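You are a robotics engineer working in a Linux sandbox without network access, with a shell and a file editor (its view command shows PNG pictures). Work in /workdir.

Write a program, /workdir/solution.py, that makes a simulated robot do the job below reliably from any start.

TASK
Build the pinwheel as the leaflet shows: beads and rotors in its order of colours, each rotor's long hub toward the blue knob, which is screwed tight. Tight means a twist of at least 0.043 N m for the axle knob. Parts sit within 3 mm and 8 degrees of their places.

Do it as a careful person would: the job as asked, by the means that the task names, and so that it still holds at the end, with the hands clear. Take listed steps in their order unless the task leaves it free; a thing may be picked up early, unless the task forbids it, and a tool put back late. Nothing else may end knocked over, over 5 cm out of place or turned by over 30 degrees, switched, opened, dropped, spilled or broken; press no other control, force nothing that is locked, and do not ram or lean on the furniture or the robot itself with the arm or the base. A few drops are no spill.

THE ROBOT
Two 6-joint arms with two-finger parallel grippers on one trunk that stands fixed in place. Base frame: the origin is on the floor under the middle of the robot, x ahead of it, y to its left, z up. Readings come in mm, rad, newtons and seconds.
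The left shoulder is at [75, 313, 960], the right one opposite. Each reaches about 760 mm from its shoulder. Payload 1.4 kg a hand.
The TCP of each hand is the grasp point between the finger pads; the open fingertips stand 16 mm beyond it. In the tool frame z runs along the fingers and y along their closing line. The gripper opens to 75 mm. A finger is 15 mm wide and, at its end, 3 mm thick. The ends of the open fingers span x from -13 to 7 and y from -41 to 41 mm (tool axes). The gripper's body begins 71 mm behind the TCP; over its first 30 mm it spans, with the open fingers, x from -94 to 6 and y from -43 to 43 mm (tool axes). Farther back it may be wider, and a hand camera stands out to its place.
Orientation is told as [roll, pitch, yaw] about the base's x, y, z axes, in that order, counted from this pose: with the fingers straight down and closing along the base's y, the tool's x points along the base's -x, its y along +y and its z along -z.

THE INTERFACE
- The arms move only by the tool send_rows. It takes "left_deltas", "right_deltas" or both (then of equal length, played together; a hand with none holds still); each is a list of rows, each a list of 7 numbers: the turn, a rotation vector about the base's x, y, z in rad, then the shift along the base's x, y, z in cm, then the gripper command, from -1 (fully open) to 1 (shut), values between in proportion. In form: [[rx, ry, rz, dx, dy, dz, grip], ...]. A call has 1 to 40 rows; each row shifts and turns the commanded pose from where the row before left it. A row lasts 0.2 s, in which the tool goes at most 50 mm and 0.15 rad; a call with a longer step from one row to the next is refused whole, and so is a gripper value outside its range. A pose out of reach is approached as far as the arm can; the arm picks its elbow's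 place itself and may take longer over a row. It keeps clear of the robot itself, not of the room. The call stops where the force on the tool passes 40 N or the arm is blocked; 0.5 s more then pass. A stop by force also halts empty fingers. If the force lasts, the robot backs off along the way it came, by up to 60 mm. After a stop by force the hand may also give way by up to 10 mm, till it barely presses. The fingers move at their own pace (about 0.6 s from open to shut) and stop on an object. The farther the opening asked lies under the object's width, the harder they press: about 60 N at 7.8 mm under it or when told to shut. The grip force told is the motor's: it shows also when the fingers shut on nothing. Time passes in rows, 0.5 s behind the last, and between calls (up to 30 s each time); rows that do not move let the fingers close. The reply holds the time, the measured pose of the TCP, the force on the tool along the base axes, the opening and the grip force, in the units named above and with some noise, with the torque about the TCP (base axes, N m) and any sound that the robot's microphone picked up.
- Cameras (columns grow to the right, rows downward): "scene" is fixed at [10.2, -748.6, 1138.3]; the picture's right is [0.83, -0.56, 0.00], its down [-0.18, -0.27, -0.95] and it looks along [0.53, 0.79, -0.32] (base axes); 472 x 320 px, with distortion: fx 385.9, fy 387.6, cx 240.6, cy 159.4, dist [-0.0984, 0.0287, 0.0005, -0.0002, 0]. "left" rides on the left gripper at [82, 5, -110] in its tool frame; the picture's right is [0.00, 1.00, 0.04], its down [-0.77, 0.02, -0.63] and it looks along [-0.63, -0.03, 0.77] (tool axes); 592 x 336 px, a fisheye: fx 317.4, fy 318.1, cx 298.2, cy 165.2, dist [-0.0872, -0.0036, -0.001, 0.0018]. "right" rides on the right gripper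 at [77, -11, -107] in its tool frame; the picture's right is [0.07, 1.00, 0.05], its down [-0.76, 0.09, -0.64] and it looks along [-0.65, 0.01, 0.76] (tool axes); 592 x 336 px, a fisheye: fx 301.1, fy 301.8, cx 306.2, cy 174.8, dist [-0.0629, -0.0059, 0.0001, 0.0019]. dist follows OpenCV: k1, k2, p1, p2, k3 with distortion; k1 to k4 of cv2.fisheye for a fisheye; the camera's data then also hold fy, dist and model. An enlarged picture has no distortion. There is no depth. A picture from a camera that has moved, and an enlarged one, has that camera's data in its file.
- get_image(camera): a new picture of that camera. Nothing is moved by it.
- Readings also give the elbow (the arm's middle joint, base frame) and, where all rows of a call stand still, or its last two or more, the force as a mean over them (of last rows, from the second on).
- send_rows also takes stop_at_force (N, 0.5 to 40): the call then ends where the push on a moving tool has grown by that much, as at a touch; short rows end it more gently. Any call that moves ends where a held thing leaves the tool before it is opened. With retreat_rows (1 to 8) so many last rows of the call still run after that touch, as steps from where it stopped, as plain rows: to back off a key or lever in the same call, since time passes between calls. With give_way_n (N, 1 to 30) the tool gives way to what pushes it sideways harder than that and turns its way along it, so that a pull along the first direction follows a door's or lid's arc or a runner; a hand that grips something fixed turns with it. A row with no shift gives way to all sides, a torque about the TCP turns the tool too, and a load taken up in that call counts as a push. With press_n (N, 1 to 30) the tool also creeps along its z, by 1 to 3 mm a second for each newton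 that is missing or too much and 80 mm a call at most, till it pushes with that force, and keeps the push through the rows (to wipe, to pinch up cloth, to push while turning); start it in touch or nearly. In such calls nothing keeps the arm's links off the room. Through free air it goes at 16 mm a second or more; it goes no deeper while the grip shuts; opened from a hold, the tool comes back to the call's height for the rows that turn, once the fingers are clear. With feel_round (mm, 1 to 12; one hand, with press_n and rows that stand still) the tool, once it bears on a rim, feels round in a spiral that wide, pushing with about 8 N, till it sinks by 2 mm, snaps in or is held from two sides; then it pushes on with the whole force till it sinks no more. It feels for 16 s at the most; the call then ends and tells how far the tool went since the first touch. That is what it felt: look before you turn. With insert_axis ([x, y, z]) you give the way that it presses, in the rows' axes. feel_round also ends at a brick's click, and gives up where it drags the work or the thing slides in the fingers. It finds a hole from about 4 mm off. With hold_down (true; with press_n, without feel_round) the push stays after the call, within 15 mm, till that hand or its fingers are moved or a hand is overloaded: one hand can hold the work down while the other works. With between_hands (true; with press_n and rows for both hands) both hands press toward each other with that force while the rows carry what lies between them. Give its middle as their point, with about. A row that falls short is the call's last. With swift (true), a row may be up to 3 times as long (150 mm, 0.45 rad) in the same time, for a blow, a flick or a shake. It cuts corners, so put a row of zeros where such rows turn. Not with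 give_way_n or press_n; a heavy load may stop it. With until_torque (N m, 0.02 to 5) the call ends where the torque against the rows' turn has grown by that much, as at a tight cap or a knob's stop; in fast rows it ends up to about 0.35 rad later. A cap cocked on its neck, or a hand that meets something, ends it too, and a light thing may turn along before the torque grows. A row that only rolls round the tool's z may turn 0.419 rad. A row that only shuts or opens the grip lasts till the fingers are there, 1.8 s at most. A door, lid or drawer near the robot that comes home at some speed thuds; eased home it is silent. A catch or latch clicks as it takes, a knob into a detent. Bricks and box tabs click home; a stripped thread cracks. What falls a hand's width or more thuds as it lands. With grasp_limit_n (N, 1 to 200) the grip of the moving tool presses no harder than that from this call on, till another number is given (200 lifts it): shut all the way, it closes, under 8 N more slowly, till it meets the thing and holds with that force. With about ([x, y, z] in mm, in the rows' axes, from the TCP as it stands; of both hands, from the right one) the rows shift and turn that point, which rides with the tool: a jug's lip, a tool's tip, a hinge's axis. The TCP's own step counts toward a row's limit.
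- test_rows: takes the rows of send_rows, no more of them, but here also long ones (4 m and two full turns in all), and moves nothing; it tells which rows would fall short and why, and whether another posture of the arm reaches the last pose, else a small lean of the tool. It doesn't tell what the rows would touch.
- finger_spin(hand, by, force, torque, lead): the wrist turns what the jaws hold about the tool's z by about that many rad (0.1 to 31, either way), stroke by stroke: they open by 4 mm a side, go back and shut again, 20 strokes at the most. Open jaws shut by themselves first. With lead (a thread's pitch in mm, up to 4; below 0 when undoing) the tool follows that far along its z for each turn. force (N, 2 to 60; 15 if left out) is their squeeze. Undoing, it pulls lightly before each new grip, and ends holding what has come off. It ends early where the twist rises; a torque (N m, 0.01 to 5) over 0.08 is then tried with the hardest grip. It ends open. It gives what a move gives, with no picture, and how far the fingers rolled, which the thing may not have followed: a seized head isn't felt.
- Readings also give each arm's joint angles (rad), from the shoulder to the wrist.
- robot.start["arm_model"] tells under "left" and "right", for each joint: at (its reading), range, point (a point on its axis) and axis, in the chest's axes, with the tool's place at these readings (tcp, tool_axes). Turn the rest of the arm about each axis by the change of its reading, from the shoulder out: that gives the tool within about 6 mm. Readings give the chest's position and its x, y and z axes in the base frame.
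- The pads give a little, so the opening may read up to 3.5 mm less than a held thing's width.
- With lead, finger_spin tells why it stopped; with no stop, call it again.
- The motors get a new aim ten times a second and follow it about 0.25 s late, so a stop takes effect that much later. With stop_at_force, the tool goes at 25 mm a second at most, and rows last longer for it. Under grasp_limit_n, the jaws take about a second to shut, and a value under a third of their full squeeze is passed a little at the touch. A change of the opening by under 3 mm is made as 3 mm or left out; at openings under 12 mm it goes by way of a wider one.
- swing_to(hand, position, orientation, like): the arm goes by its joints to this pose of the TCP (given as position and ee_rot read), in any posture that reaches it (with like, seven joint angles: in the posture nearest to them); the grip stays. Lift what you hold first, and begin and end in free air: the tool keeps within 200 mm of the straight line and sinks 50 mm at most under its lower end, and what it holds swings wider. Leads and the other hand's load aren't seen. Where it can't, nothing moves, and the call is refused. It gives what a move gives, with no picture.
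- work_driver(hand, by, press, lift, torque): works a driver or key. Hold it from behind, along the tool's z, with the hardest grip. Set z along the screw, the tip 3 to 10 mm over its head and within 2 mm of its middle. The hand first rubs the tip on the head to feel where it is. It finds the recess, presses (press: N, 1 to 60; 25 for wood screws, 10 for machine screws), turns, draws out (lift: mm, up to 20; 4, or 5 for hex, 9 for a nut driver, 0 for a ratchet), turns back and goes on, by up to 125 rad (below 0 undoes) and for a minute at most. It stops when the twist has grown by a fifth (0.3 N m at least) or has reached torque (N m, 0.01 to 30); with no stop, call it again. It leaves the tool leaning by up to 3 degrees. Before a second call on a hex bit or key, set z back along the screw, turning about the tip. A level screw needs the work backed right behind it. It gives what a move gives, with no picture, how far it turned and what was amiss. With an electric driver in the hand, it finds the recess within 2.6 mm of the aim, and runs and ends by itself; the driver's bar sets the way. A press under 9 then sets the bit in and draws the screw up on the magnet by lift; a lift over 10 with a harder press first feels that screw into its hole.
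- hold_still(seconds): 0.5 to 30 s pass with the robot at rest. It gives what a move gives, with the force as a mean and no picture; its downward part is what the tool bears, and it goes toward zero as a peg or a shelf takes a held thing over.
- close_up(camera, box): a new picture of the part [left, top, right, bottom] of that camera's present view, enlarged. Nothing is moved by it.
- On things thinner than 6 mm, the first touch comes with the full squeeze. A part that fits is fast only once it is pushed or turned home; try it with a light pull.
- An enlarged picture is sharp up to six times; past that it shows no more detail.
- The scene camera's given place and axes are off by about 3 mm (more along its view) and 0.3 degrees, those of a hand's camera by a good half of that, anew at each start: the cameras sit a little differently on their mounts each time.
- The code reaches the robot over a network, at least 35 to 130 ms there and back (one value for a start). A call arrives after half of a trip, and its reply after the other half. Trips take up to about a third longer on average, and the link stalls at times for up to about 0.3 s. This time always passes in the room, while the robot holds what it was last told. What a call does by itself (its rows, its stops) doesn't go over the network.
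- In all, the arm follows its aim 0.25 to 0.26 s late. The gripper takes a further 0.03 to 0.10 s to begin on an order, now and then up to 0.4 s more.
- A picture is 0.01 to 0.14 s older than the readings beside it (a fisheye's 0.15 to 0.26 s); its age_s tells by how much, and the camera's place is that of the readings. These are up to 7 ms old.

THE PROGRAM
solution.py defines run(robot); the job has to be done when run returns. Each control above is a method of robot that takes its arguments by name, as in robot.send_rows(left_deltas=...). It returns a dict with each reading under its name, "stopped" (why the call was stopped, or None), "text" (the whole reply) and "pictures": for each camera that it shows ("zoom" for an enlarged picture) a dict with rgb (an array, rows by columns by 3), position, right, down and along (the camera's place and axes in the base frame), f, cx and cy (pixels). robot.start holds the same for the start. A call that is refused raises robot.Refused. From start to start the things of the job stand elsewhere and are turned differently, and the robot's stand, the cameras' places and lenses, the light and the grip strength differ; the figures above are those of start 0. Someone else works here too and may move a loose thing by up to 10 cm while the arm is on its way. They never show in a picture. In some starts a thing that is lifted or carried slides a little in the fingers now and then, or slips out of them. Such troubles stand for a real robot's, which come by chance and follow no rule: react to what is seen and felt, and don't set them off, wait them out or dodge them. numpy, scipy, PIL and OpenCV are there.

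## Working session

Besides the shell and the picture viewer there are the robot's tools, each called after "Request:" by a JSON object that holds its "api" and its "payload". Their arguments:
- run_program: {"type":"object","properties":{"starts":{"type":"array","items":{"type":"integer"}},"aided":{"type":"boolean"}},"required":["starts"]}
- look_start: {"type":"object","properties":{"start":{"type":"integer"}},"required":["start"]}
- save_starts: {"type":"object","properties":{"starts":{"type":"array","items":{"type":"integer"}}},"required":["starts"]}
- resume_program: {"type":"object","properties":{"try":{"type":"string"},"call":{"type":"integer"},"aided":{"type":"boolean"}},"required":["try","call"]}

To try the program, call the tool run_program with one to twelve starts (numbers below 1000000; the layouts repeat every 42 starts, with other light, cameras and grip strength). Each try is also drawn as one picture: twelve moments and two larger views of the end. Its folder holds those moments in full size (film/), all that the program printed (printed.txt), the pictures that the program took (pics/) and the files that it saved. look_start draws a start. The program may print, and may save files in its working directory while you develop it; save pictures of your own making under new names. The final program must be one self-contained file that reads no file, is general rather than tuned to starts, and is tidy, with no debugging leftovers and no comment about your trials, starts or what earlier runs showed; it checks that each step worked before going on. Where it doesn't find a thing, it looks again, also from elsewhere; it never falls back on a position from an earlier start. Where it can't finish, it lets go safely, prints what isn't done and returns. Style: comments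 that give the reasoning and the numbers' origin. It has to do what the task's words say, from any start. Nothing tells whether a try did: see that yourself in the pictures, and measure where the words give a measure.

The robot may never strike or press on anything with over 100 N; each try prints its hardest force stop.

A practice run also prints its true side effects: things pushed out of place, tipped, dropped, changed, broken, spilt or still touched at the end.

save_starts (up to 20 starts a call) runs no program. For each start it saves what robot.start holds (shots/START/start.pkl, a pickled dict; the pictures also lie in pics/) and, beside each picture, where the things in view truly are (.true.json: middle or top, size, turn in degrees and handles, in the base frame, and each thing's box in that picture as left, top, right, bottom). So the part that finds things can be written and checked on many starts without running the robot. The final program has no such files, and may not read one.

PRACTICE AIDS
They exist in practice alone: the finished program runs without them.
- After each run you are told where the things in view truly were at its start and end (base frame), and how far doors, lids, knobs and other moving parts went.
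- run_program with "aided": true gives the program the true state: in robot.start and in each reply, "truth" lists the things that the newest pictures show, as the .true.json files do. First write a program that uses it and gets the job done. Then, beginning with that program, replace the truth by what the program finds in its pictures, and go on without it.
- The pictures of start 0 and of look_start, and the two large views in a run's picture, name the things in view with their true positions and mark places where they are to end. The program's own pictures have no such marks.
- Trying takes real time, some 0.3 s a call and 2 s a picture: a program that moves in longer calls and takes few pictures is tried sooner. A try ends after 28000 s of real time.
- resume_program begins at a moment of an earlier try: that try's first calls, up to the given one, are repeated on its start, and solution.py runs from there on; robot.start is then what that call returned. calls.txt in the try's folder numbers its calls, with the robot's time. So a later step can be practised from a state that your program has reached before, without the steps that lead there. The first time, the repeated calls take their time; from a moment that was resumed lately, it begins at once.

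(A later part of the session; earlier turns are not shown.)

```bash
cd /workdir && cat src/e_arm.py src/f_room.py
```

```text
# ---------------------------------------------------------------- an arm
# Link lengths and joint ranges are those of robot.start["arm_model"]. The joints here are the
# turn of the base, three pitches, and the wrist's swing and roll, counted alike for both arms.

LOW = np.array([-2.5, -1.535, 0.3, -1.535, -1.535, -2.059])
HIGH = np.array([2.5, 2.059, 3.054, 1.535, 1.535, 2.059])
SHOULDER, UPPER_ARM, FOREARM, KNUCKLE = (20, 0, 40.9), (0, 0, 264), (245, 0, 60), (74, 0, 0)
TOOL = Pose(rot(Y, np.pi / 2), (166.2, 0, -44.1))   # in the frame of the roll joint

# Measured with the cameras, per joint: how far a link bends under its load (rad per N m), the
# play of the gears, and how far friction keeps the motor behind its aim (rad).
SAG = np.array([0, 0.55, 1.1, 4.5, 14, 0]) / 1000
PLAY = np.array([2.6, 1, 0, 0.7, 1.3, 1]) / 1000
LAG = np.array([0.7, 3.5, 3.5, 14, 11, 11]) / 1000
STIFFNESS = np.array([400, 350, 500, 10.5, 10.5, 10.5])     # N m per rad between aim and motor, from the force readings

# The finger on the +y side, from its pad outwards, as measured with the other hand's camera.
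FINGER = np.array([(6.5, 0, 16), (-6, 0, 16), (6.5, 3, 16), (-6, 3, 16), (6.5, 22, -49), (6.5, 0, -66), (6.5, 22, -66),
                   (-75, 0, -52), (-75, 22, -52), (-92, 0, -66), (-92, 22, -66)])


def links(q):
    """Frames of the upper arm, forearm, knuckle and tool, from the arm's base."""
    q = np.asarray(q, float)
    upper = Pose(rot(Z, q[..., 0])) @ Pose(rot(Y, q[..., 1]), SHOULDER)
    fore = upper @ Pose(rot(Y, q[..., 2] - np.pi / 2), UPPER_ARM)
    knuckle = fore @ Pose(rot(Y, q[..., 3]), FOREARM)
    return upper, fore, knuckle, knuckle @ Pose(rot(Z, q[..., 4]) @ rot(X, q[..., 5]), KNUCKLE) @ TOOL


def joints_for(tool):
    """The inverse of links, with the elbow up; out of reach, the elbow comes out straight."""
    wrist = tool @ TOOL.inv()
    yaw = heading(wrist.p)
    wrist = Pose(rot(Z, -yaw)) @ wrist
    pitch = np.arctan2(-wrist.x[..., 2], wrist.x[..., 0])
    r = wrist.p[..., 0] - SHOULDER[0] - KNUCKLE[0] * np.cos(pitch)
    z = wrist.p[..., 2] - SHOULDER[2] + KNUCKLE[0] * np.sin(pitch)
    a, b = norm(UPPER_ARM), norm(FOREARM)
    bend = np.arccos(np.clip((r * r + z * z - a * a - b * b) / (2 * a * b), -1, 1))
    shoulder = np.arctan2(r, z) - np.arctan2(b * np.sin(bend), a + b * np.cos(bend))
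    elbow = bend + np.arctan2(FOREARM[2], FOREARM[0])
    return np.stack([yaw, shoulder, elbow, wrap(pitch - shoulder - elbow + np.pi / 2),
                     np.arcsin(np.clip(wrist.x[..., 1], -1, 1)), np.arctan2(-wrist.z[..., 1], wrist.y[..., 1])], -1)


def sag(q):
    """How far the arm's own weight bends each joint; masses (kg) are estimates for such an arm."""
    upper, fore, knuckle, tool = links(q)
    wrist = knuckle(KNUCKLE)
    masses = (1.47, (upper.p + fore.p) / 2), (0.98, (fore.p + knuckle.p) / 2), (0.87, knuckle((64, 0, 0))), \
        (0.6, tool((-44, 0, -85)))
    axes = (upper.p, upper.y), (fore.p, upper.y), (knuckle.p, upper.y), (wrist, knuckle.z)
    load = np.zeros(np.shape(q))
    for j, (point, axis) in enumerate(axes):
        load[..., j + 1] = sum(dot(np.cross(at - point, -9.81e-3 * mass * Z), axis) for mass, at in masses[j:])
    return SAG * load


def rod(a, b, radius, n):
    return np.c_[np.linspace(a, b, n), np.linspace(*np.broadcast_to(radius, 2), n)]


class Arm:
    """One arm. Poses and joints are true ones, as far as the calibration knows them, unless
    they are called read or aimed: those are in the robot's own, uncorrected terms."""

    def __init__(self, robot, side):
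        start, model = robot.start, robot.start["arm_model"][side]
        chest = Pose(np.transpose(start["chest axes"]), start["chest position"])
        self.robot, self.side = robot, side
        self.stand = Pose(p=chest(model["point"][0]))
        self.lens = View(start["pictures"][side])
        tool = chest @ Pose(rot(rotvec(np.transpose(model["tool_axes"]))), model["tcp"])
        self.told_mount = tool.inv() @ self.lens.told
        self.read = self.aim = joints_for(self.stand.inv() @ tool)
        self.slack = np.zeros(6)    # on which side of its play each gear lies, -1 to 1
        self.bias = np.zeros(6)     # what the motors lack on top of LAG
        self.load = np.zeros(6)     # the joints' torques in a push, N m
        self.opening = self.width = start[side + "_gripper_width"]
        self.held = self.grasp = None   # the thing in the fingers, and its pose in the tool's frame
        self.set_errors(np.zeros(17))

    def set_errors(self, errors):
        self.base = self.stand.nudged(errors[:6])
        self.mount = self.told_mount.nudged(errors[6:12])
        self.offset = np.r_[0, errors[12:]]

    def true(self, read, slack):
        return read + self.offset + sag(read) - PLAY * slack

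    def tool(self, q):
        return self.base @ links(q)[3]

    def joints(self, tool):
        return joints_for(self.base.inv() @ tool)

    def levers(self, q, point):
        """How a point of the tool's frame moves with each joint, mm per rad."""
        moved = self.tool(q + 1e-4 * np.eye(7, 6, -1))(point)
        return (moved[1:] - moved[0]) / 1e-4

    def leeway(self, q):
        """How far the joint nearest to an end of its range is from it."""
        return np.minimum(q - self.offset - LOW, HIGH - q + self.offset).min(-1)

    q = property(lambda self: self.true(self.read, self.slack) - SAG * self.load)
    pose = property(lambda self: self.tool(self.q))

    # ------------------------------------------------------------ its body

    def balls(self, q, width, load=None):
        """Balls (x, y, z, radius) that cover the arm; load is points that ride with the tool."""
        upper, fore, knuckle, tool = (self.base @ link for link in links(q))
        finger = np.vstack([rod((4.5, 1.7, 14), (-5, 1.7, 14), 2, 4), rod((3.5, 2.7, 7), (-10, 2.7, 7), 3, 4),
                            rod((2, 4.5, -3), (-17, 4.5, -3), 5, 3), rod((0, 7, -18), (-29, 7, -18), 8, 3),
                            rod((-2, 11, -36), (-44, 11, -36), 12, 3), rod((-4, 14, -60), (-82, 14, -60), 15, 5)])
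        finger[:, 1] += width / 2
        plate = np.c_[corners((-76, -36, -80), (-12, 36, -80))[::2], np.full(4, 22)]
        plate = np.vstack([plate, rod((-80, 0, -80), (-8, 0, -80), 17, 2)])
        hand = np.vstack([finger, finger * [1, -1, 1, 1], plate, rod((-44, 0, -102), (-44, 0, -170), (42, 36), 3),
                          rod((0, 0, -118), self.mount.p - 8 * self.mount.z, (12, 20), 5)]
                         + ([] if load is None else [np.c_[load, np.zeros(len(load))]]))
        parts = ((tool, hand), (knuckle, np.array([(0, 0, 0, 48), (40, 0, 45, 38), (74, 0, 60, 42)])),
                 (fore, np.vstack([(0, 0, 0, 55), rod((50, 0, 58), (200, 0, 60), 40, 4)])),
                 (upper, rod((0, 0, 150), (0, 0, 210), 45, 2)))
        return np.concatenate([frame(b[:, :3]) for frame, b in parts], -2), np.concatenate([b[:, 3] for _, b in parts])

    def screens(self, tool):
        """The fingers and the hand, as solids that block a view."""
        finger = FINGER + Y * self.width / 2
        bodies = finger, finger * [1, -1, 1], corners((-94, -45, -85), (6, 45, -66)), drum(30, -190, -85) - 44 * X
        return [hull(tool(body)) for body in bodies]

    # ------------------------------------------------------------ moving

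    def take(self, reply):
        tool = Pose(Rotation.from_euler("xyz", reply[self.side + "_ee_rot"]).as_matrix() @ rot(Y, np.pi),
                    reply[self.side + "_position"])
        read = joints_for(self.stand.inv() @ tool)
        self.slack = np.clip(self.slack + (read - self.read) / 0.004, -1, 1)
        self.read, self.width = read, reply[self.side + "_gripper_width"]
        self.force = np.array(reply[self.side + "_wrist_force"])
        if self.held:
            self.held.pose = self.pose @ self.grasp

    def send(self, aims, **options):
        """One row for each set of aimed joints. Tells why the robot stopped, if it did."""
        poses = links(np.vstack([self.aim, np.clip(aims, LOW, HIGH)]))[3]
        poses.p = poses.p.round(1)  # the robot rounds each shift so, and the errors would add up
        steps = poses[:-1].step_to(poses[1:])
        rows = np.c_[steps[:, 3:], steps[:, :3] / 10, np.full(len(steps), np.clip(1 - self.opening / 37.5, -1, 1))]
        for i in range(0, len(rows), 40):
            reply = self.robot.send_rows(**{self.side + "_deltas": rows[i:i + 40].tolist()}, **options)
            self.take(reply)
            if reply["stopped"] or "out of reach" in reply["text"]:
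                self.aim = self.read    # after either the robot aims at where it is
                return reply["stopped"] or "it fell short"
        self.aim = np.clip(aims[-1], LOW, HIGH)

    def follow(self, path, pace=1.0, free=True, **options):
        """Along a path of joints, eased in and out, at that share of the top speed. Each motor is
        aimed ahead by its friction; free moves tell how well that worked."""
        path = np.vstack([self.q, path])
        path = np.vstack([np.linspace(a, b, 12, endpoint=False) for a, b in zip(path, path[1:])] + [path[-1]])
        tool = links(path)[3]
        steps = tool[:-1].step_to(tool[1:])
        rows = np.max([norm(steps[:, :3]) / 36, norm(steps[:, 3:]) / 0.1, np.abs(np.diff(path, axis=0)).max(1) / 0.1], 0)
        time = np.r_[0, np.cumsum(rows + 1e-9)] / pace
        speed = np.r_[0.3, 0.7, np.ones(int(time[-1]) - 1), 0.7, 0.3] if time[-1] > 2 else np.ones(int(time[-1]) + 1)
        at = np.r_[0, np.cumsum(speed)] / speed.sum() * time[-1]
        path = np.transpose([np.interp(at, time, joint) for joint in path.T])
        wanted = path - self.offset - sag(path - self.offset)
        aims, way, slack = [], np.zeros(6), self.slack
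        for before, after in zip(wanted, wanted[1:]):
            way = np.clip(way + (after - before) / 0.002, -1, 1)
            slack = np.clip(slack + (after - before) / (0.004 - PLAY), -1, 1)
            aims.append(after + PLAY * slack + LAG * way + self.bias)
        self.load = np.zeros(6)
        stopped = self.send(self.eased(aims), **options)
        if free and not stopped:
            self.bias += 0.3 * np.clip(wanted[-1] + PLAY * slack - self.read, -0.02, 0.02)
        return stopped

    def eased(self, aims):
        """After a hard push the aim lies far from the arm; this leads back to it in short rows."""
        n = int(np.abs(aims[0] - self.aim).sum() / 0.08)
        return np.vstack([np.linspace(self.aim, aims[0], n + 2)[1:-1], aims])

    def slide(self, tool, pace=0.3, free=True, **options):
        """In a straight line to this pose."""
        pose = self.pose
        return self.follow(self.joints(pose.stepped(np.outer(np.arange(1, 7) / 6, pose.step_to(tool)))), pace, free, **options)

    def nudge(self, point, to, pace=0.2, free=True, **options):
        """Takes a point of the tool's frame to a place by the three big joints alone: the wrist's
        joints stick and slip, so they are best left standing in fine work."""
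        q = self.q
        for _ in range(3):
            q[:3] += np.linalg.solve(self.levers(q, point)[:3].T, to - self.tool(q)(point))
        return self.follow(q, pace, free, **options)

    def creep(self, point, shifts):
        """Like nudge, but by a row for each shift from the present aim, so that the friction stays
        taken up as it is."""
        steps = np.linalg.solve(self.levers(self.q, point)[:3].T, shifts.T).T
        return self.send(self.aim + np.c_[steps, 0 * steps])

    def settle(self, tool, point=(0, 0, 0), within=1.0, turn=1.2 * DEG):
        for _ in range(6):
            if norm(self.pose.step_to(tool)[3:]) > turn:
                self.slide(tool)
                turn *= 1.3
            elif norm(self.pose(point) - tool(point)) > within:
                self.nudge(point, tool(point))
            else:
                break

    def lean(self, tool, point, force):
        """Aims each motor beyond this pose by what it takes to put that force on the point. Just
        aiming deeper would fold the soft wrist instead."""
        q = self.joints(tool)
        self.load = self.levers(q, point) @ force / 1000
        bend = self.load / STIFFNESS
        aim = q - (self.q - self.read) + bend + LAG * np.tanh(bend / LAG) + self.bias
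        return self.send(np.linspace(self.aim, aim, int(np.abs(aim - self.aim).sum() / 0.04) + 3)[1:])

    def grip(self, opening, **options):
        self.opening = opening
        self.send([self.aim], **options)

    # ------------------------------------------------------------ its camera

    def picture(self, around=None, margin=6):
        """The whole view, or a close-up that takes in the given points."""
        time.sleep(0.4)     # pictures are up to 0.26 s old, and must show the arm at rest
        if around is None:
            view = View(self.robot.get_image(camera=self.side)["pictures"][self.side])
        else:
            u = self.lens.project(around, self.pose @ self.mount)
            # Close-ups are square, and six times is as sharp as they get.
            half = np.clip(np.ptp(u, axis=0).max() / 2 + margin, self.lens.size[0] / 12, self.lens.size[1] / 2)
            middle = np.clip((u.min(0) + u.max(0)) / 2, half, self.lens.size - half)
            box = np.rint(np.r_[middle - half, middle + half]).astype(int).tolist()
            view = View(self.robot.close_up(camera=self.side, box=box)["pictures"]["zoom"])
        view.arm, view.slack = self, self.slack
        view.read = joints_for(self.stand.inv() @ view.told @ self.told_mount.inv())
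        self.place(view)
        return view

    def place(self, view):
        tool = self.tool(self.true(view.read, view.slack))
        view.pose, view.screens = tool @ self.mount, self.screens(tool)


# ---------------------------------------------------------------- keeping clear

REST = np.array([0, 0, 1.5, 1.3, 0, 0])     # hand high over the table's edge, straight before the shoulder


class NoWay(Trouble):
    pass


class Room:
    """The two arms and all that is known to stand round them."""

    def __init__(self, robot):
        self.left, self.right = self.arms = Arm(robot, "left"), Arm(robot, "right")
        self.unknown = []   # space in which things may be that we don't know of
        self.table = 0.0    # its height
        self.things = []

    def other(self, arm):
        return self.left if arm is self.right else self.right

    def frame(self):
        """The robot's own beam, mast and shoulders, as the cameras show them."""
        middle = (self.left.stand.p + self.right.stand.p) / 2
        return ([hull(middle + corners((-160, -450, -900), (102, 450, -62))), hull(middle + corners((-190, -60, -70), (-72, 60, 800)))]
                + [hull(arm.base(drum(55, -65, 80))) for arm in self.arms])

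    def all(self, kind):
        return [thing for thing in self.things if isinstance(thing, kind)]

    def floor(self, points):
        """The height of the table or tray under the points."""
        return self.table + Tray.floor * np.any([tray.holds(points) for tray in self.all(Tray)], 0)

    def solids(self, without=()):
        # The table is put a little low, so that fingertips right over it still count as clear.
        table = hull(corners((150, -2000, -50), (2000, 2000, self.table - 7)))
        return self.frame() + [table] + [s for t in self.things if t not in without for s in t.solids()]

    def gauge(self, arm, without=(), width=None):
        """A function that tells how clear the arm is at given joints. With a width, it is for
        close work with the fingers that far apart; without, it is for travel as things are now,
        and also minds the load, the other arm and the space kept free for the unknown."""
        travel, other = width is None, self.other(arm)
        solids = Solids(self.solids((arm.held, *without)) + (self.unknown if travel else []))
        theirs, their_radii = other.balls(other.q, other.width)
        load = outline_points(arm.held, arm.grasp) if travel and arm.held else None

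        def clearance(q):
            balls, radii = arm.balls(q, arm.width if travel else width, load)
            gap = solids.distance(balls)
            if travel:
                apart = dot(balls, balls)[..., None] + dot(theirs, theirs) - 2 * balls @ theirs.T
                gap = np.minimum(gap, (np.sqrt(np.abs(apart)) - their_radii).min(-1))
            return (gap - radii).min(-1)
        return clearance

    def route(self, arm, goal, margin):
        """Joints to pass on the way to the goal: straight, or by one or two postures drawn at
        random. Near ends that lie in tight places the margin is let down to what those have."""
        clearance, start = self.gauge(arm), arm.q
        ends = np.array([start, goal])
        at_ends, end_places = clearance(ends), arm.tool(ends).p

        def clear(a, b):
            a, b = np.broadcast_arrays(a, b)
            left = np.arange(len(a))
            for shares in ([0.5], [0.1, 0.25, 0.75, 0.9], np.linspace(0.01, 0.99, int(norm(b - a).max() / 0.04) + 2)):
                if len(left):
                    q = (a[left, None] + np.reshape(shares, (-1, 1)) * (b - a)[left, None]).reshape(-1, 6)
                    need = (np.minimum(0.7 * at_ends, at_ends - 2) + 0.1 * norm(arm.tool(q).p[:, None] - end_places)).min(1)
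                    left = left[(clearance(q) > np.minimum(need, 0.8 * margin)).reshape(len(left), -1).all(1)]
                    left = left if len(shares) == 1 else left[:30]
            return left

        if len(clear([start], [goal])):
            return [goal]
        for wide in (0.2, 0.4, 0.7, 0.3, 0.7):
            vias = start + np.clip(RANDOM.uniform(-0.3, 1.3, (400, 1)), 0, 1) * (goal - start)
            vias += wide * RANDOM.normal([0, -0.6, -0.4, 0, 0, 0], [0.6, 0.7, 0.7, 1, 0.7, 0.7], vias.shape)
            vias = vias[(clearance(vias) > margin) & (arm.leeway(vias) > 0.05)]
            vias = vias[np.argsort(norm(vias - start) + norm(vias - goal))]
            if not len(vias):
                continue
            out, back = vias[clear(start, vias)], vias[clear(vias, goal)]
            pairs = sorted(itertools.product(out, back), key=lambda two: norm(np.diff([start, *two, goal], axis=0)).sum())
            good = clear(*np.swapaxes(pairs, 0, 1)) if pairs else []
            if len(good):
                return [*pairs[good[0]], goal]
        raise NoWay(f"no clear way for the {arm.side} arm")

    def go(self, arm, goal, margin=20):
        if np.abs(goal - arm.q).max() < 0.03:
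            return
        stopped = arm.follow(self.route(arm, goal, margin), 0.8 if arm.held else 1.0)
        if stopped:
            raise Trouble(f"the {arm.side} arm was stopped: {stopped}")

    def go_to_first(self, arm, goals, margin=20):
        """To the first of a few goals that there is a way to; tells which, or None."""
        for i, goal in enumerate(goals[:4]):
            try:
                self.go(arm, goal, margin)
                return i
            except NoWay:
                continue

    def viewpoints(self, arm, points, ways, distances, without=()):
        """Joints at which the arm's camera sees all the points from those ways and distances,
        with the indices of the ways that they belong to."""
        n, middle = len(ways), (points.min(0) + points.max(0)) / 2
        # The fingers fill the lower half of the picture, so the points go into the upper one.
        spot = unit(np.c_[RANDOM.uniform(-0.45, 0.45, n), RANDOM.uniform(-0.4, 0.05, n), np.ones(n)])
        camera = Pose(rot(ways, RANDOM.uniform(-np.pi, np.pi, n)) @ turn_onto(spot, -ways), middle + ways * distances[:, None])
        q = arm.joints(camera @ arm.mount.inv())
        i = np.flatnonzero((arm.leeway(q) > 0.06) & (q[:, 2] > 55 * DEG))
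        seen = camera[i].inv()(points)
        good = arm.lens.inside(arm.lens.project(seen, Pose()), 12).all(1)
        good &= ~Solids(arm.screens(arm.mount.inv())).hide(np.zeros(3), seen).any(1)
        i = i[good]
        other = self.other(arm)
        i = i[~Solids(self.solids(without) + other.screens(other.pose)).hide(camera.p[i, None], points).any(1)]
        return q[i], i

    def look_from(self, arm, points, way, cone, distance, without=(), margin=20):
        """Takes the camera to where it sees the points from about this way and distance. It strays
        by up to three times the cone's angle, and goes farther off, where it has to."""
        n = 8000
        stray, farther = 3 * RANDOM.uniform(size=n) ** 1.5, RANDOM.uniform(size=n) ** 2
        ways = turned(rot(unit(np.cross(way, RANDOM.normal(size=(n, 3)))), cone * stray), unit(way))
        q, i = self.viewpoints(arm, points, ways, distance * (1 + 1.5 * farther), without)
        q = q[np.argsort(0.6 * norm(q - arm.q) + stray[i] ** 2 + 3 * farther[i])[:600]]
        if not len(q) or self.go_to_first(arm, q[self.gauge(arm)(q) > margin], margin) is None:
            raise NoWay(f"no place from which the {arm.side} camera has a view")

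    def picture(self, arm, around=None, without=(), margin=6):
        view, other = arm.picture(around, margin), self.other(arm)
        view.screens += other.screens(other.pose) + [s for t in self.things if t not in without for s in t.solids()]
        return view


def outline_points(thing, pose):
    """A thing's corners, and points between them on its long sides."""
    points = thing.points(Pose())
    middle = points.mean(0)
    shares = np.linspace(1, 0, int(norm(points - middle).max() / 25) + 1, endpoint=False)
    return pose(np.vstack([middle + share * (points - middle) for share in shares]))
```

```bash
cd /workdir && cat src/g_calibrate.py src/h_handle.py src/i_join.py
```

```text
# ---------------------------------------------------------------- calibration
# The hands are read some degrees and up to 30 mm off, and the fits leave half a millimetre.
# So both cameras first look at the foot from many postures. That gives each arm's errors, the
# foot's place and the kit's scale, all in one frame in which the table is level.

class Calibration:
    # What is expected beforehand. Per arm: shift and turn of its base, the same of its camera's
    # mount, zero errors of five joints. Then the foot's place, its turn and the kit's scale.
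    ARM = [10, 8, 3, 0.015, 0.015, 0.02, 1.5, 1.5, 2, 0.004, 0.004, 0.004, 0.03, 0.03, 0.05, 0.05, 0.05]
    PRIOR = np.array(ARM + ARM + [50, 50, 30, 0.2, 0.03])

    def __init__(self, room, foot):
        self.room, self.foot, self.first = room, foot, foot.pose
        self.x, self.doubt = np.zeros(len(self.PRIOR)), np.eye(len(self.PRIOR))
        self.sights = []    # each a view and the foot's pose in its camera's frame, at scale 1

    def adopt(self, x):
        x = x * self.PRIOR
        self.room.left.set_errors(x[:17])
        self.room.right.set_errors(x[17:34])
        self.foot.pose = self.first.stepped(np.r_[x[34:37], 0, 0, x[37]])
        Thing.scale = 1 + x[38]
        self.room.table = self.foot.pose.p[2] - Foot.height * Thing.scale

    def expected(self, views):
        arm = views[0].arm
        camera = arm.tool(arm.true(np.array([v.read for v in views]), np.array([v.slack for v in views]))) @ arm.mount
        seen = camera.inv() @ self.foot.pose
        return Pose(seen.R, seen.p / Thing.scale)

    def misfit(self, x):
        self.adopt(x)
        misses = []
        for arm in self.room.arms:
            mine = [s for s in self.sights if s[0].arm is arm]
            if mine:
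                seen = Pose([s[1].R for s in mine], [s[1].p for s in mine])
                misses.append(self.expected([s[0] for s in mine]).step_to(seen) / [0.5, 0.5, 0.6, 0.003, 0.003, 0.002])
        return np.vstack(misses)

    def add(self, view, pose):
        seen = view.pose.inv() @ squared_with(pose, self.foot.pose)
        self.sights.append((view, Pose(seen.R, seen.p / Thing.scale)))
        result = least_squares(lambda x: np.r_[self.misfit(x).ravel(), x], self.x, loss="soft_l1", f_scale=2, max_nfev=12)
        self.x, self.doubt = result.x, np.linalg.inv(result.jac.T @ result.jac)
        self.adopt(self.x)

    def sight(self, arm):
        """Looks for the foot as widely as the doubt that is left calls for."""
        guesses = []
        for x in [*RANDOM.multivariate_normal(self.x, self.doubt, 20), self.x]:
            self.adopt(x)
            guesses.append((arm.pose @ arm.mount).inv() @ self.foot.pose)
        spread = np.std([Pose().step_to(guesses[-1].inv() @ g) for g in guesses], 0) + [1, 1, 1, 0.005, 0.005, 0.005]
        view = self.room.picture(arm, self.foot.points(), [self.foot], 8 + 2.5 * spread[:3].max())
        guess = self.foot.pose
        if spread[:3].max() > 6:
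            guess = Pose(guess.R, [*foot_places(view, guess.p[2]), guess.p][0])
        fit = fit_foot(view, [guess], np.minimum(spread, [6, 6, 12, 0.06, 0.06, 0.06]))
        if fit:
            self.add(view, fit.pose)

    def tour(self, arm, count, stride, margin):
        """Sights from postures as unlike those so far as the room allows."""
        n = 5000
        ways = direction(RANDOM.uniform(-np.pi, np.pi, n), np.arcsin(RANDOM.uniform(0.45, 1, n)))
        q, _ = self.room.viewpoints(arm, self.foot.points(), ways, RANDOM.uniform(200, 400, n), [self.foot])
        q = q[norm(q - arm.q) < max(stride, np.percentile(norm(q - arm.q), 3))]
        q = q[self.room.gauge(arm)(q) > margin]
        visited = [arm.true(view.read, view.slack) for view, _ in self.sights if view.arm is arm]
        stops = []
        for _ in range(min(count, len(q))):
            stops.append(q[norm(q[:, None] - np.array(visited + stops)).min(1).argmax()])
        while stops:
            if self.room.go_to_first(arm, [stops.pop(int(norm(stops - arm.q).argmin()))], margin) is not None:
                self.sight(arm)


def squared_with(pose, other):
    """The pose of a square thing, turned by whole quarters to agree best with the other."""
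    return max((pose @ Pose(rot(Z, k * np.pi / 2)) for k in range(4)), key=lambda p: p.x @ other.x)


def foot_places(view, height):
    """Patches of the foot's size that are redder and darker, but not yellower, than what is round them."""
    flat = Map(view, height - Foot.wood / 2, 4)
    brown = flat.colour @ (-0.2, 1, -0.5)
    return flat.peaks(flat.mean(brown, 0, 50) - flat.mean(brown, 75, 100), 0.08, 70) + Foot.wood / 2 * Z


def fit_foot(view, guesses, spread):
    fit = max((Foot(guess).fit([view], spread) for guess in guesses), key=lambda f: f.score)
    fit = Foot(fit.pose).fit([view], [2, 2, 4, 0.02, 0.02, 0.02])
    # A true fit lays over 80 % of the outline on edges, a false one under 60 %.
    return fit if fit.share > 0.72 and fit.count > 40 else None


def find_foot(room, arm):
    """A view and the foot's pose in it. Nothing is known of the table yet, so the arm stays high."""
    inward = -np.sign(arm.stand.p[1])
    for yaw, pitch in ((35, 1.5), (25, 1.3), (50, 1.5), (10, 1.5), (45, 1.2), (65, 1.3), (-10, 1.3)):
        room.go(arm, np.array([inward * yaw * DEG, 0.1, 1.4, pitch, 0, 0]))
        # Any likely height will do to lay out the picture; the fit finds the distance from the size.
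        for place in foot_places(room.picture(arm), arm.stand.p[2] - 150)[:3]:
            view = room.picture(arm, place + drum(95, -30, 0))
            fit = fit_foot(view, [Pose(rot(Z, turn * DEG), place) for turn in range(0, 90, 15)], [8, 8, 20, 0.07, 0.07, 0.1])
            if fit:
                return view, fit.pose
    raise Trouble("the foot wasn't found")


def calibrate(room):
    first = [find_foot(room, arm) for arm in room.arms]
    seen = first[0][1]
    foot = Foot(Pose(rot(Z, heading(seen.x)), seen.p))
    room.things.append(foot)
    calibration = Calibration(room, foot)
    for view, pose in first:
        calibration.add(view, pose)
    # Until they are surveyed: low things anywhere on the table, and the leaflet behind the foot.
    behind = [(x, y, z) for y in (-600, 600) for x, z in ((10, 0), (120, 250), (900, 0), (900, 250))]
    room.unknown = [hull(corners((150, -2000, 0), (2000, 2000, room.table + 50))), hull(foot.pose.p + behind)]
    room.go(room.right, REST)
    for arm in room.arms:
        calibration.tour(arm, 3, 1.3, 45)
        calibration.tour(arm, 9, 9.0, 30)
        room.go(arm, REST)
        if sum(view.arm is arm for view, _ in calibration.sights) < 8:
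            raise Trouble(f"the {arm.side} camera doesn't see the foot well enough to calibrate its arm")
    return calibration


# ---------------------------------------------------------------- picking and putting

HOVER = 45      # height from which a thing is looked at last and taken; over all that lies round it
MARGIN = 5.5    # between each open finger and the thing


def strain(room, arm, thing, grips, places):
    """For each grip and each column of places, how hard it is for the arm to hold the thing at all
    of that column: near the end of a joint's range, stretched out or close to something.
    Infinite where it can't."""
    clearance = room.gauge(arm, [thing], thing.width + 2 * MARGIN)
    q = arm.joints(places[:, None] @ grips[:, None])
    leeway = arm.leeway(q).min(0)
    cost = np.where(leeway > 0.06, 0.08 / np.abs(leeway) + 3 * np.clip(1.1 - q[..., 2].min(0), 0, 1), np.inf)
    for at in q:
        fine = np.isfinite(cost)
        if fine.any():
            gap = clearance(at[fine])
            # The balls stand up to 4 mm proud of the real hand, so a slight overlap is a last resort.
            cost[fine] += np.where(gap > -4, 4 / np.maximum(gap, 1) + 3 * np.maximum(1 - gap, 0), np.inf)
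    return cost


def along(poses, way, distances):
    """A row of the poses for each distance."""
    return poses[None].shifted(np.reshape(distances, (-1, 1, 1)) * way)


class Choice:
    """Per arm and grip, the easiest column of the places: its strain and its first pose."""

    def __init__(self, room, thing, places):
        self.grips, dislike = thing.grips()
        cost = np.array([strain(room, arm, thing, self.grips, places) for arm in room.arms])
        self.cost, self.poses = cost.min(2) + dislike / 2, places[0, cost.argmin(2)]

    @classmethod
    def lying(cls, room, thing, pose):
        return cls(room, thing, along(thing.alike(pose), Z, [0, HOVER]))

    def to(self, other):
        return (self.cost + other.cost).min()


def free_spots(room, thing, count=24):
    """Poses, well apart, in which the thing could lie with room round it."""
    n = 1500
    places = np.c_[RANDOM.uniform(215, 520, n), RANDOM.uniform(-400, 400, n), np.zeros(n)]
    places[:, 2] = room.floor(places)
    poses = Pose(rot(Z, RANDOM.uniform(-np.pi, np.pi, n)), places) @ thing.resting()
    points = outline_points(thing, poses)
    points[..., 2] = room.table + 12    # a level at which rims and rests are met
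    gap = Solids([s for t in room.things if t is not thing for s in t.solids()]).distance(points).min(1)
    # The table's edge isn't known, but there is table all over between the trays.
    table = Solids([hull(np.vstack([t.points() for t in room.all((Tray, Foot))]))])
    gap[table.distance(points).max(1) > 0] = -100
    poses = poses[gap > min(25, np.percentile(gap, 98))]
    chosen = [0]
    while len(chosen) < count:
        chosen.append(norm(poses.p[:, None] - poses.p[chosen]).min(1).argmax())
    return [poses[i] for i in set(chosen)]


def look_at(room, arm, thing, spread, least=0.6):
    """A close-up of the thing from where the camera is; corrects its pose if it is seen there."""
    view = room.picture(arm, thing.focus(), [thing], 6 + 5 * max(spread[:3]))
    fit = thing.fit([view], spread)
    if fit.share > least:
        thing.pose = fit.pose
    return fit.share > least


def pick(room, thing, here, there):
    """Takes the thing in the way that suits both choices best. Gives the arm, and the pose there."""
    best = np.unravel_index((here.cost + there.cost).argmin(), here.cost.shape)
    arm, grip, thing.pose = room.arms[best[0]], here.grips[best[1]], here.poses[best]
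    room.go(room.other(arm), REST)
    arm.opening = 60
    hover = (thing.pose @ grip).shifted(HOVER * Z)
    hidden = Solids(room.solids([thing])).hide((hover @ arm.mount).p, thing.focus()).mean() > 0.3
    if hidden:
        room.look_from(arm, thing.focus(), Z, 0.25, 170, [thing])
    else:
        room.go(arm, arm.joints(hover))
    if not look_at(room, arm, thing, thing.lying_spread):
        raise Trouble(f"the {thing} isn't where it was")
    tool = thing.pose @ grip
    if hidden:
        room.go(arm, arm.joints(tool.shifted(HOVER * Z)))
    arm.grip(thing.width + 2 * MARGIN)
    arm.slide(tool.shifted(25 * Z))
    arm.settle(tool.shifted(25 * Z), 16 * Z, 1.5)
    arm.slide(tool, 0.2, False)
    for _ in range(2):
        if norm(arm.pose(16 * Z) - tool(16 * Z)) > 1.2:
            arm.nudge(16 * Z, tool(16 * Z), free=False)
    arm.grip(0, grasp_limit_n=thing.squeeze)
    # The jaws have centred it.
    arm.grasp = arm.pose.inv() @ thing.pose
    arm.grasp = arm.grasp.shifted(-Y * (arm.grasp @ grip).p[1])
    arm.held = thing
    arm.slide(tool.shifted(HOVER * Z), free=False)
    return arm, there.poses[best]


def let_go(arm, way):
    arm.grip(arm.held.width + 2 * MARGIN)
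    arm.held = None
    arm.slide(arm.pose.shifted(way), 0.4, False)


def put(room, arm, pose):
    thing, tool = arm.held, pose @ arm.grasp.inv()
    room.go(arm, arm.joints(tool.shifted(HOVER * Z)))
    arm.slide(tool, 0.2, False)
    let_go(arm, HOVER * Z)
    thing.pose = pose


def fetch(room, thing, places):
    """Gives the arm that holds the thing in a grip with which it can take it to the places. Where
    no grip suits both ends well, the thing is first moved to a spot from which one does."""
    here, there = Choice.lying(room, thing, thing.pose), Choice(room, thing, places)
    detour = 2.5    # as much strain as the extra handling is worth
    if here.to(there) > here.cost.min() + there.cost.min() + detour:
        spots = [Choice.lying(room, thing, pose) for pose in free_spots(room, thing)]
        spot = min(spots, key=lambda s: here.to(s) + s.to(there))
        if spot.to(there) + here.to(spot) - here.cost.min() < here.to(there):
            put(room, *pick(room, thing, here, spot))
            here = spot
    if not np.isfinite(here.to(there)):
        raise NoWay(f"no grip suits the {thing}")
    return pick(room, thing, here, there)[0]


# ---------------------------------------------------------------- joining two parts
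# The arm alone gets a part to within 2 to 5 mm of its place. So the other hand's camera looks
# at the part and its host from two sides, and the part's grasp is corrected by what it sees.

def from_two_sides(room, eye, host, mouth, without, shoot, read):
    """Takes the camera round the host's mouth, until read makes sense of what shoot got at two
    places well apart. The newest pictures come first."""
    n = 6000
    ways = turned(mouth.R, direction(RANDOM.uniform(-np.pi, np.pi, n), np.arcsin(RANDOM.uniform(*host.sights, n))))
    far = 150 + 320 * RANDOM.uniform(size=n) ** 2
    q, i = room.viewpoints(eye, mouth(corners((-6, -6, 0.5), (6, 6, 10))), ways, far, without)
    clear = room.gauge(eye)(q) > 25
    q, ways, far = q[clear], ways[i][clear], far[i][clear]
    # Best are near views that take in all of the host, with the table as a plain background,
    # but not from so high that its top glares.
    seen = eye.lens.inside(eye.lens.project(host.focus(), eye.tool(q) @ eye.mount)).mean(1)
    cost = far / 200 - 2 * seen - np.minimum(ways[:, 2], 0.3) + 3 * np.maximum(ways[:, 2] - 0.7, 0)
    visits = []
    for _ in range(min(5, len(q))):
        partners = [way for way, _ in visits] or ways
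        order = np.argsort(cost + 1 / (norm(np.cross(ways[:, None], partners)).max(1) + 0.01) + 0.3 * norm(q - eye.q))
        went = room.go_to_first(eye, q[order])
        way = ways[order[went or 0]]
        cost += 2 * (angle_between(ways, way) < 0.25)
        if went is not None:
            views = shoot()
            for other_way, other_views in visits:
                result = norm(np.cross(way, other_way)) > 0.4 and read(views + other_views)
                if result:
                    return result
            visits.append((way, views))


class Joint:
    """A held thing on its way onto or into a host. Depths count from the host's mouth."""

    def __init__(self, room, arm, host, spin):
        self.room, self.arm, self.eye = room, arm, room.other(arm)
        self.thing, self.host, self.spin = arm.held, host, spin
        self.squint = np.zeros(3)   # how far the watching camera is off, where it stands now

    goal = property(lambda self: self.host.mouth() @ self.spin)
    depth = property(lambda self: -self.goal.inv()(self.thing.pose.p)[2])

    def tool(self, depth):
        return self.goal.shifted(-np.multiply.outer(depth, self.goal.z)) @ self.arm.grasp.inv()

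    def pictures(self):
        """Close-ups of the mouth and of the whole host."""
        frames = self.goal(drum(18, -35, 35)), self.host.focus()
        return [self.room.picture(self.eye, frame, [self.thing, self.host]) for frame in frames]

    def read(self, views, host_spread, wobble):
        """The fits of host and thing, or None if either is in doubt."""
        host = self.host.fit([view.amended(self.thing) for view in views], host_spread, wobble)
        close = [view.amended(self.host, -shift) for view, shift in zip(views, host.shifts)][::2]
        thing = self.thing.fit(close, self.thing.held_spread, wobble / 3)
        if host.share > 0.55 and min(thing.shares) > 0.55:
            return host, thing

    def study(self, host_spread):
        face = self.goal.shifted(-max(self.depth + 5, 0) * self.goal.z)
        fits = from_two_sides(self.room, self.eye, self.host, face, [self.thing, self.host], self.pictures,
                              lambda views: self.read(views, host_spread, 0.6))
        self.squint = fits[0].shifts[0] if fits else np.zeros(3)
        return fits

    def measure(self):
        fits = self.study(self.host.standing_spread)
        if not fits:
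            raise Trouble(f"the {self.thing} isn't seen at the {self.host}")
        self.host.pose, self.thing.pose = fits[0].pose, fits[1].pose
        self.arm.grasp = self.arm.pose.inv() @ self.thing.pose

    def glance(self):
        """Where the thing is against the mouth, which it may be pushing aside. One view mostly does."""
        views = [view.amended(None, -self.squint) for view in self.pictures()]
        spread = np.multiply(self.host.standing_spread, [2, 1, 0.3, 1, 1, 1])
        fits = self.read(views, spread, 0) or self.study(spread)
        if fits:
            return (self.host.mouth(fits[0].pose) @ self.spin).inv()(fits[1].pose.p)

    def is_on(self, depth):
        at = self.glance()
        return at is not None and -at[2] > depth and norm(at[:2]) < 4

    def approach(self):
        self.room.go(self.arm, self.arm.joints(self.tool(-25)))
        self.stand_off()

    def stand_off(self):
        self.arm.slide(self.tool(-9), free=False)
        self.arm.settle(self.tool(-9), self.arm.grasp.p, 2.5)

    def run_up(self, bite):
        """Each move ends about 0.7 mm off at random. Steps that all go the same way share the same
        friction, so their misses can be averaged. On the level axle, a touch tips the pinwheel up
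        and folds the wrist down; a part that comes a little high is helped on by that."""
        arm, point, axis = self.arm, self.arm.grasp.p, self.goal.z
        marks = self.goal.p - np.outer([-15, -10, -7, -4.5, -2, bite], axis) + 0.8 * (Z - axis[2] * axis)
        arm.settle(self.tool(-7), point, 5)
        arm.nudge(point, marks[0])
        arm.nudge(point, marks[1])
        for here, there, share in zip(marks[1:], marks[2:], (0.5, 0.4, 0.3, 0.25)):
            step = there - here + share * (here - self.thing.pose.p)
            arm.creep(point, np.linspace(0, step, int(norm(step) / 1.5) + 2)[1:])

    def coax(self, depth):
        """Whether the thing is that deep, if need be after stirring it off a rim or shoulder. The
        host goes along for the first 3 mm or so."""
        if self.is_on(depth):
            return True
        turns = np.arange(1, 33) / 8
        circles = direction(2 * np.pi * turns) * np.interp(turns, [0, 0.5, 3, 4], [0, 2, 5.5, 0])[:, None]
        self.arm.creep(self.arm.grasp.p, turned(self.goal.R, circles))
        return self.is_on(depth)

    def enter(self, deep=0):
        """Just in, which does no harm if it misses; then, for loose parts, so deep that there is no doubt."""
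        for attempt in range(12):
            if attempt % 2 == 0:
                self.measure()
            self.run_up(3.5)
            if self.coax(1.2):
                if not deep:
                    return
                self.arm.slide(self.tool(deep), 0.1, False)
                if self.coax(deep - 3.5):
                    return
            self.stand_off()
        raise Trouble(f"the {self.thing} doesn't go onto the {self.host}")

    def reach(self, depth):
        """How much of that depth the arm can follow, with room to open the fingers."""
        depths = np.linspace(self.depth, depth, 40)
        q = self.arm.joints(self.tool(depths))
        clearance = self.room.gauge(self.arm, [self.thing], self.thing.width + 2 * MARGIN)
        return depths[np.cumprod((clearance(q) > 0) & (self.arm.leeway(q) > 0.03))[1:].sum()]

    def thread(self, depth):
        """Slides a loose part toward its depth. Its weight or the next part does the rest."""
        self.enter(15)
        self.arm.slide(self.tool(self.reach(depth - 1)), 0.2, False)
        let_go(self.arm, (20 + self.depth) * self.goal.z)
        self.thing.pose = self.goal.shifted(-depth * self.goal.z)
```

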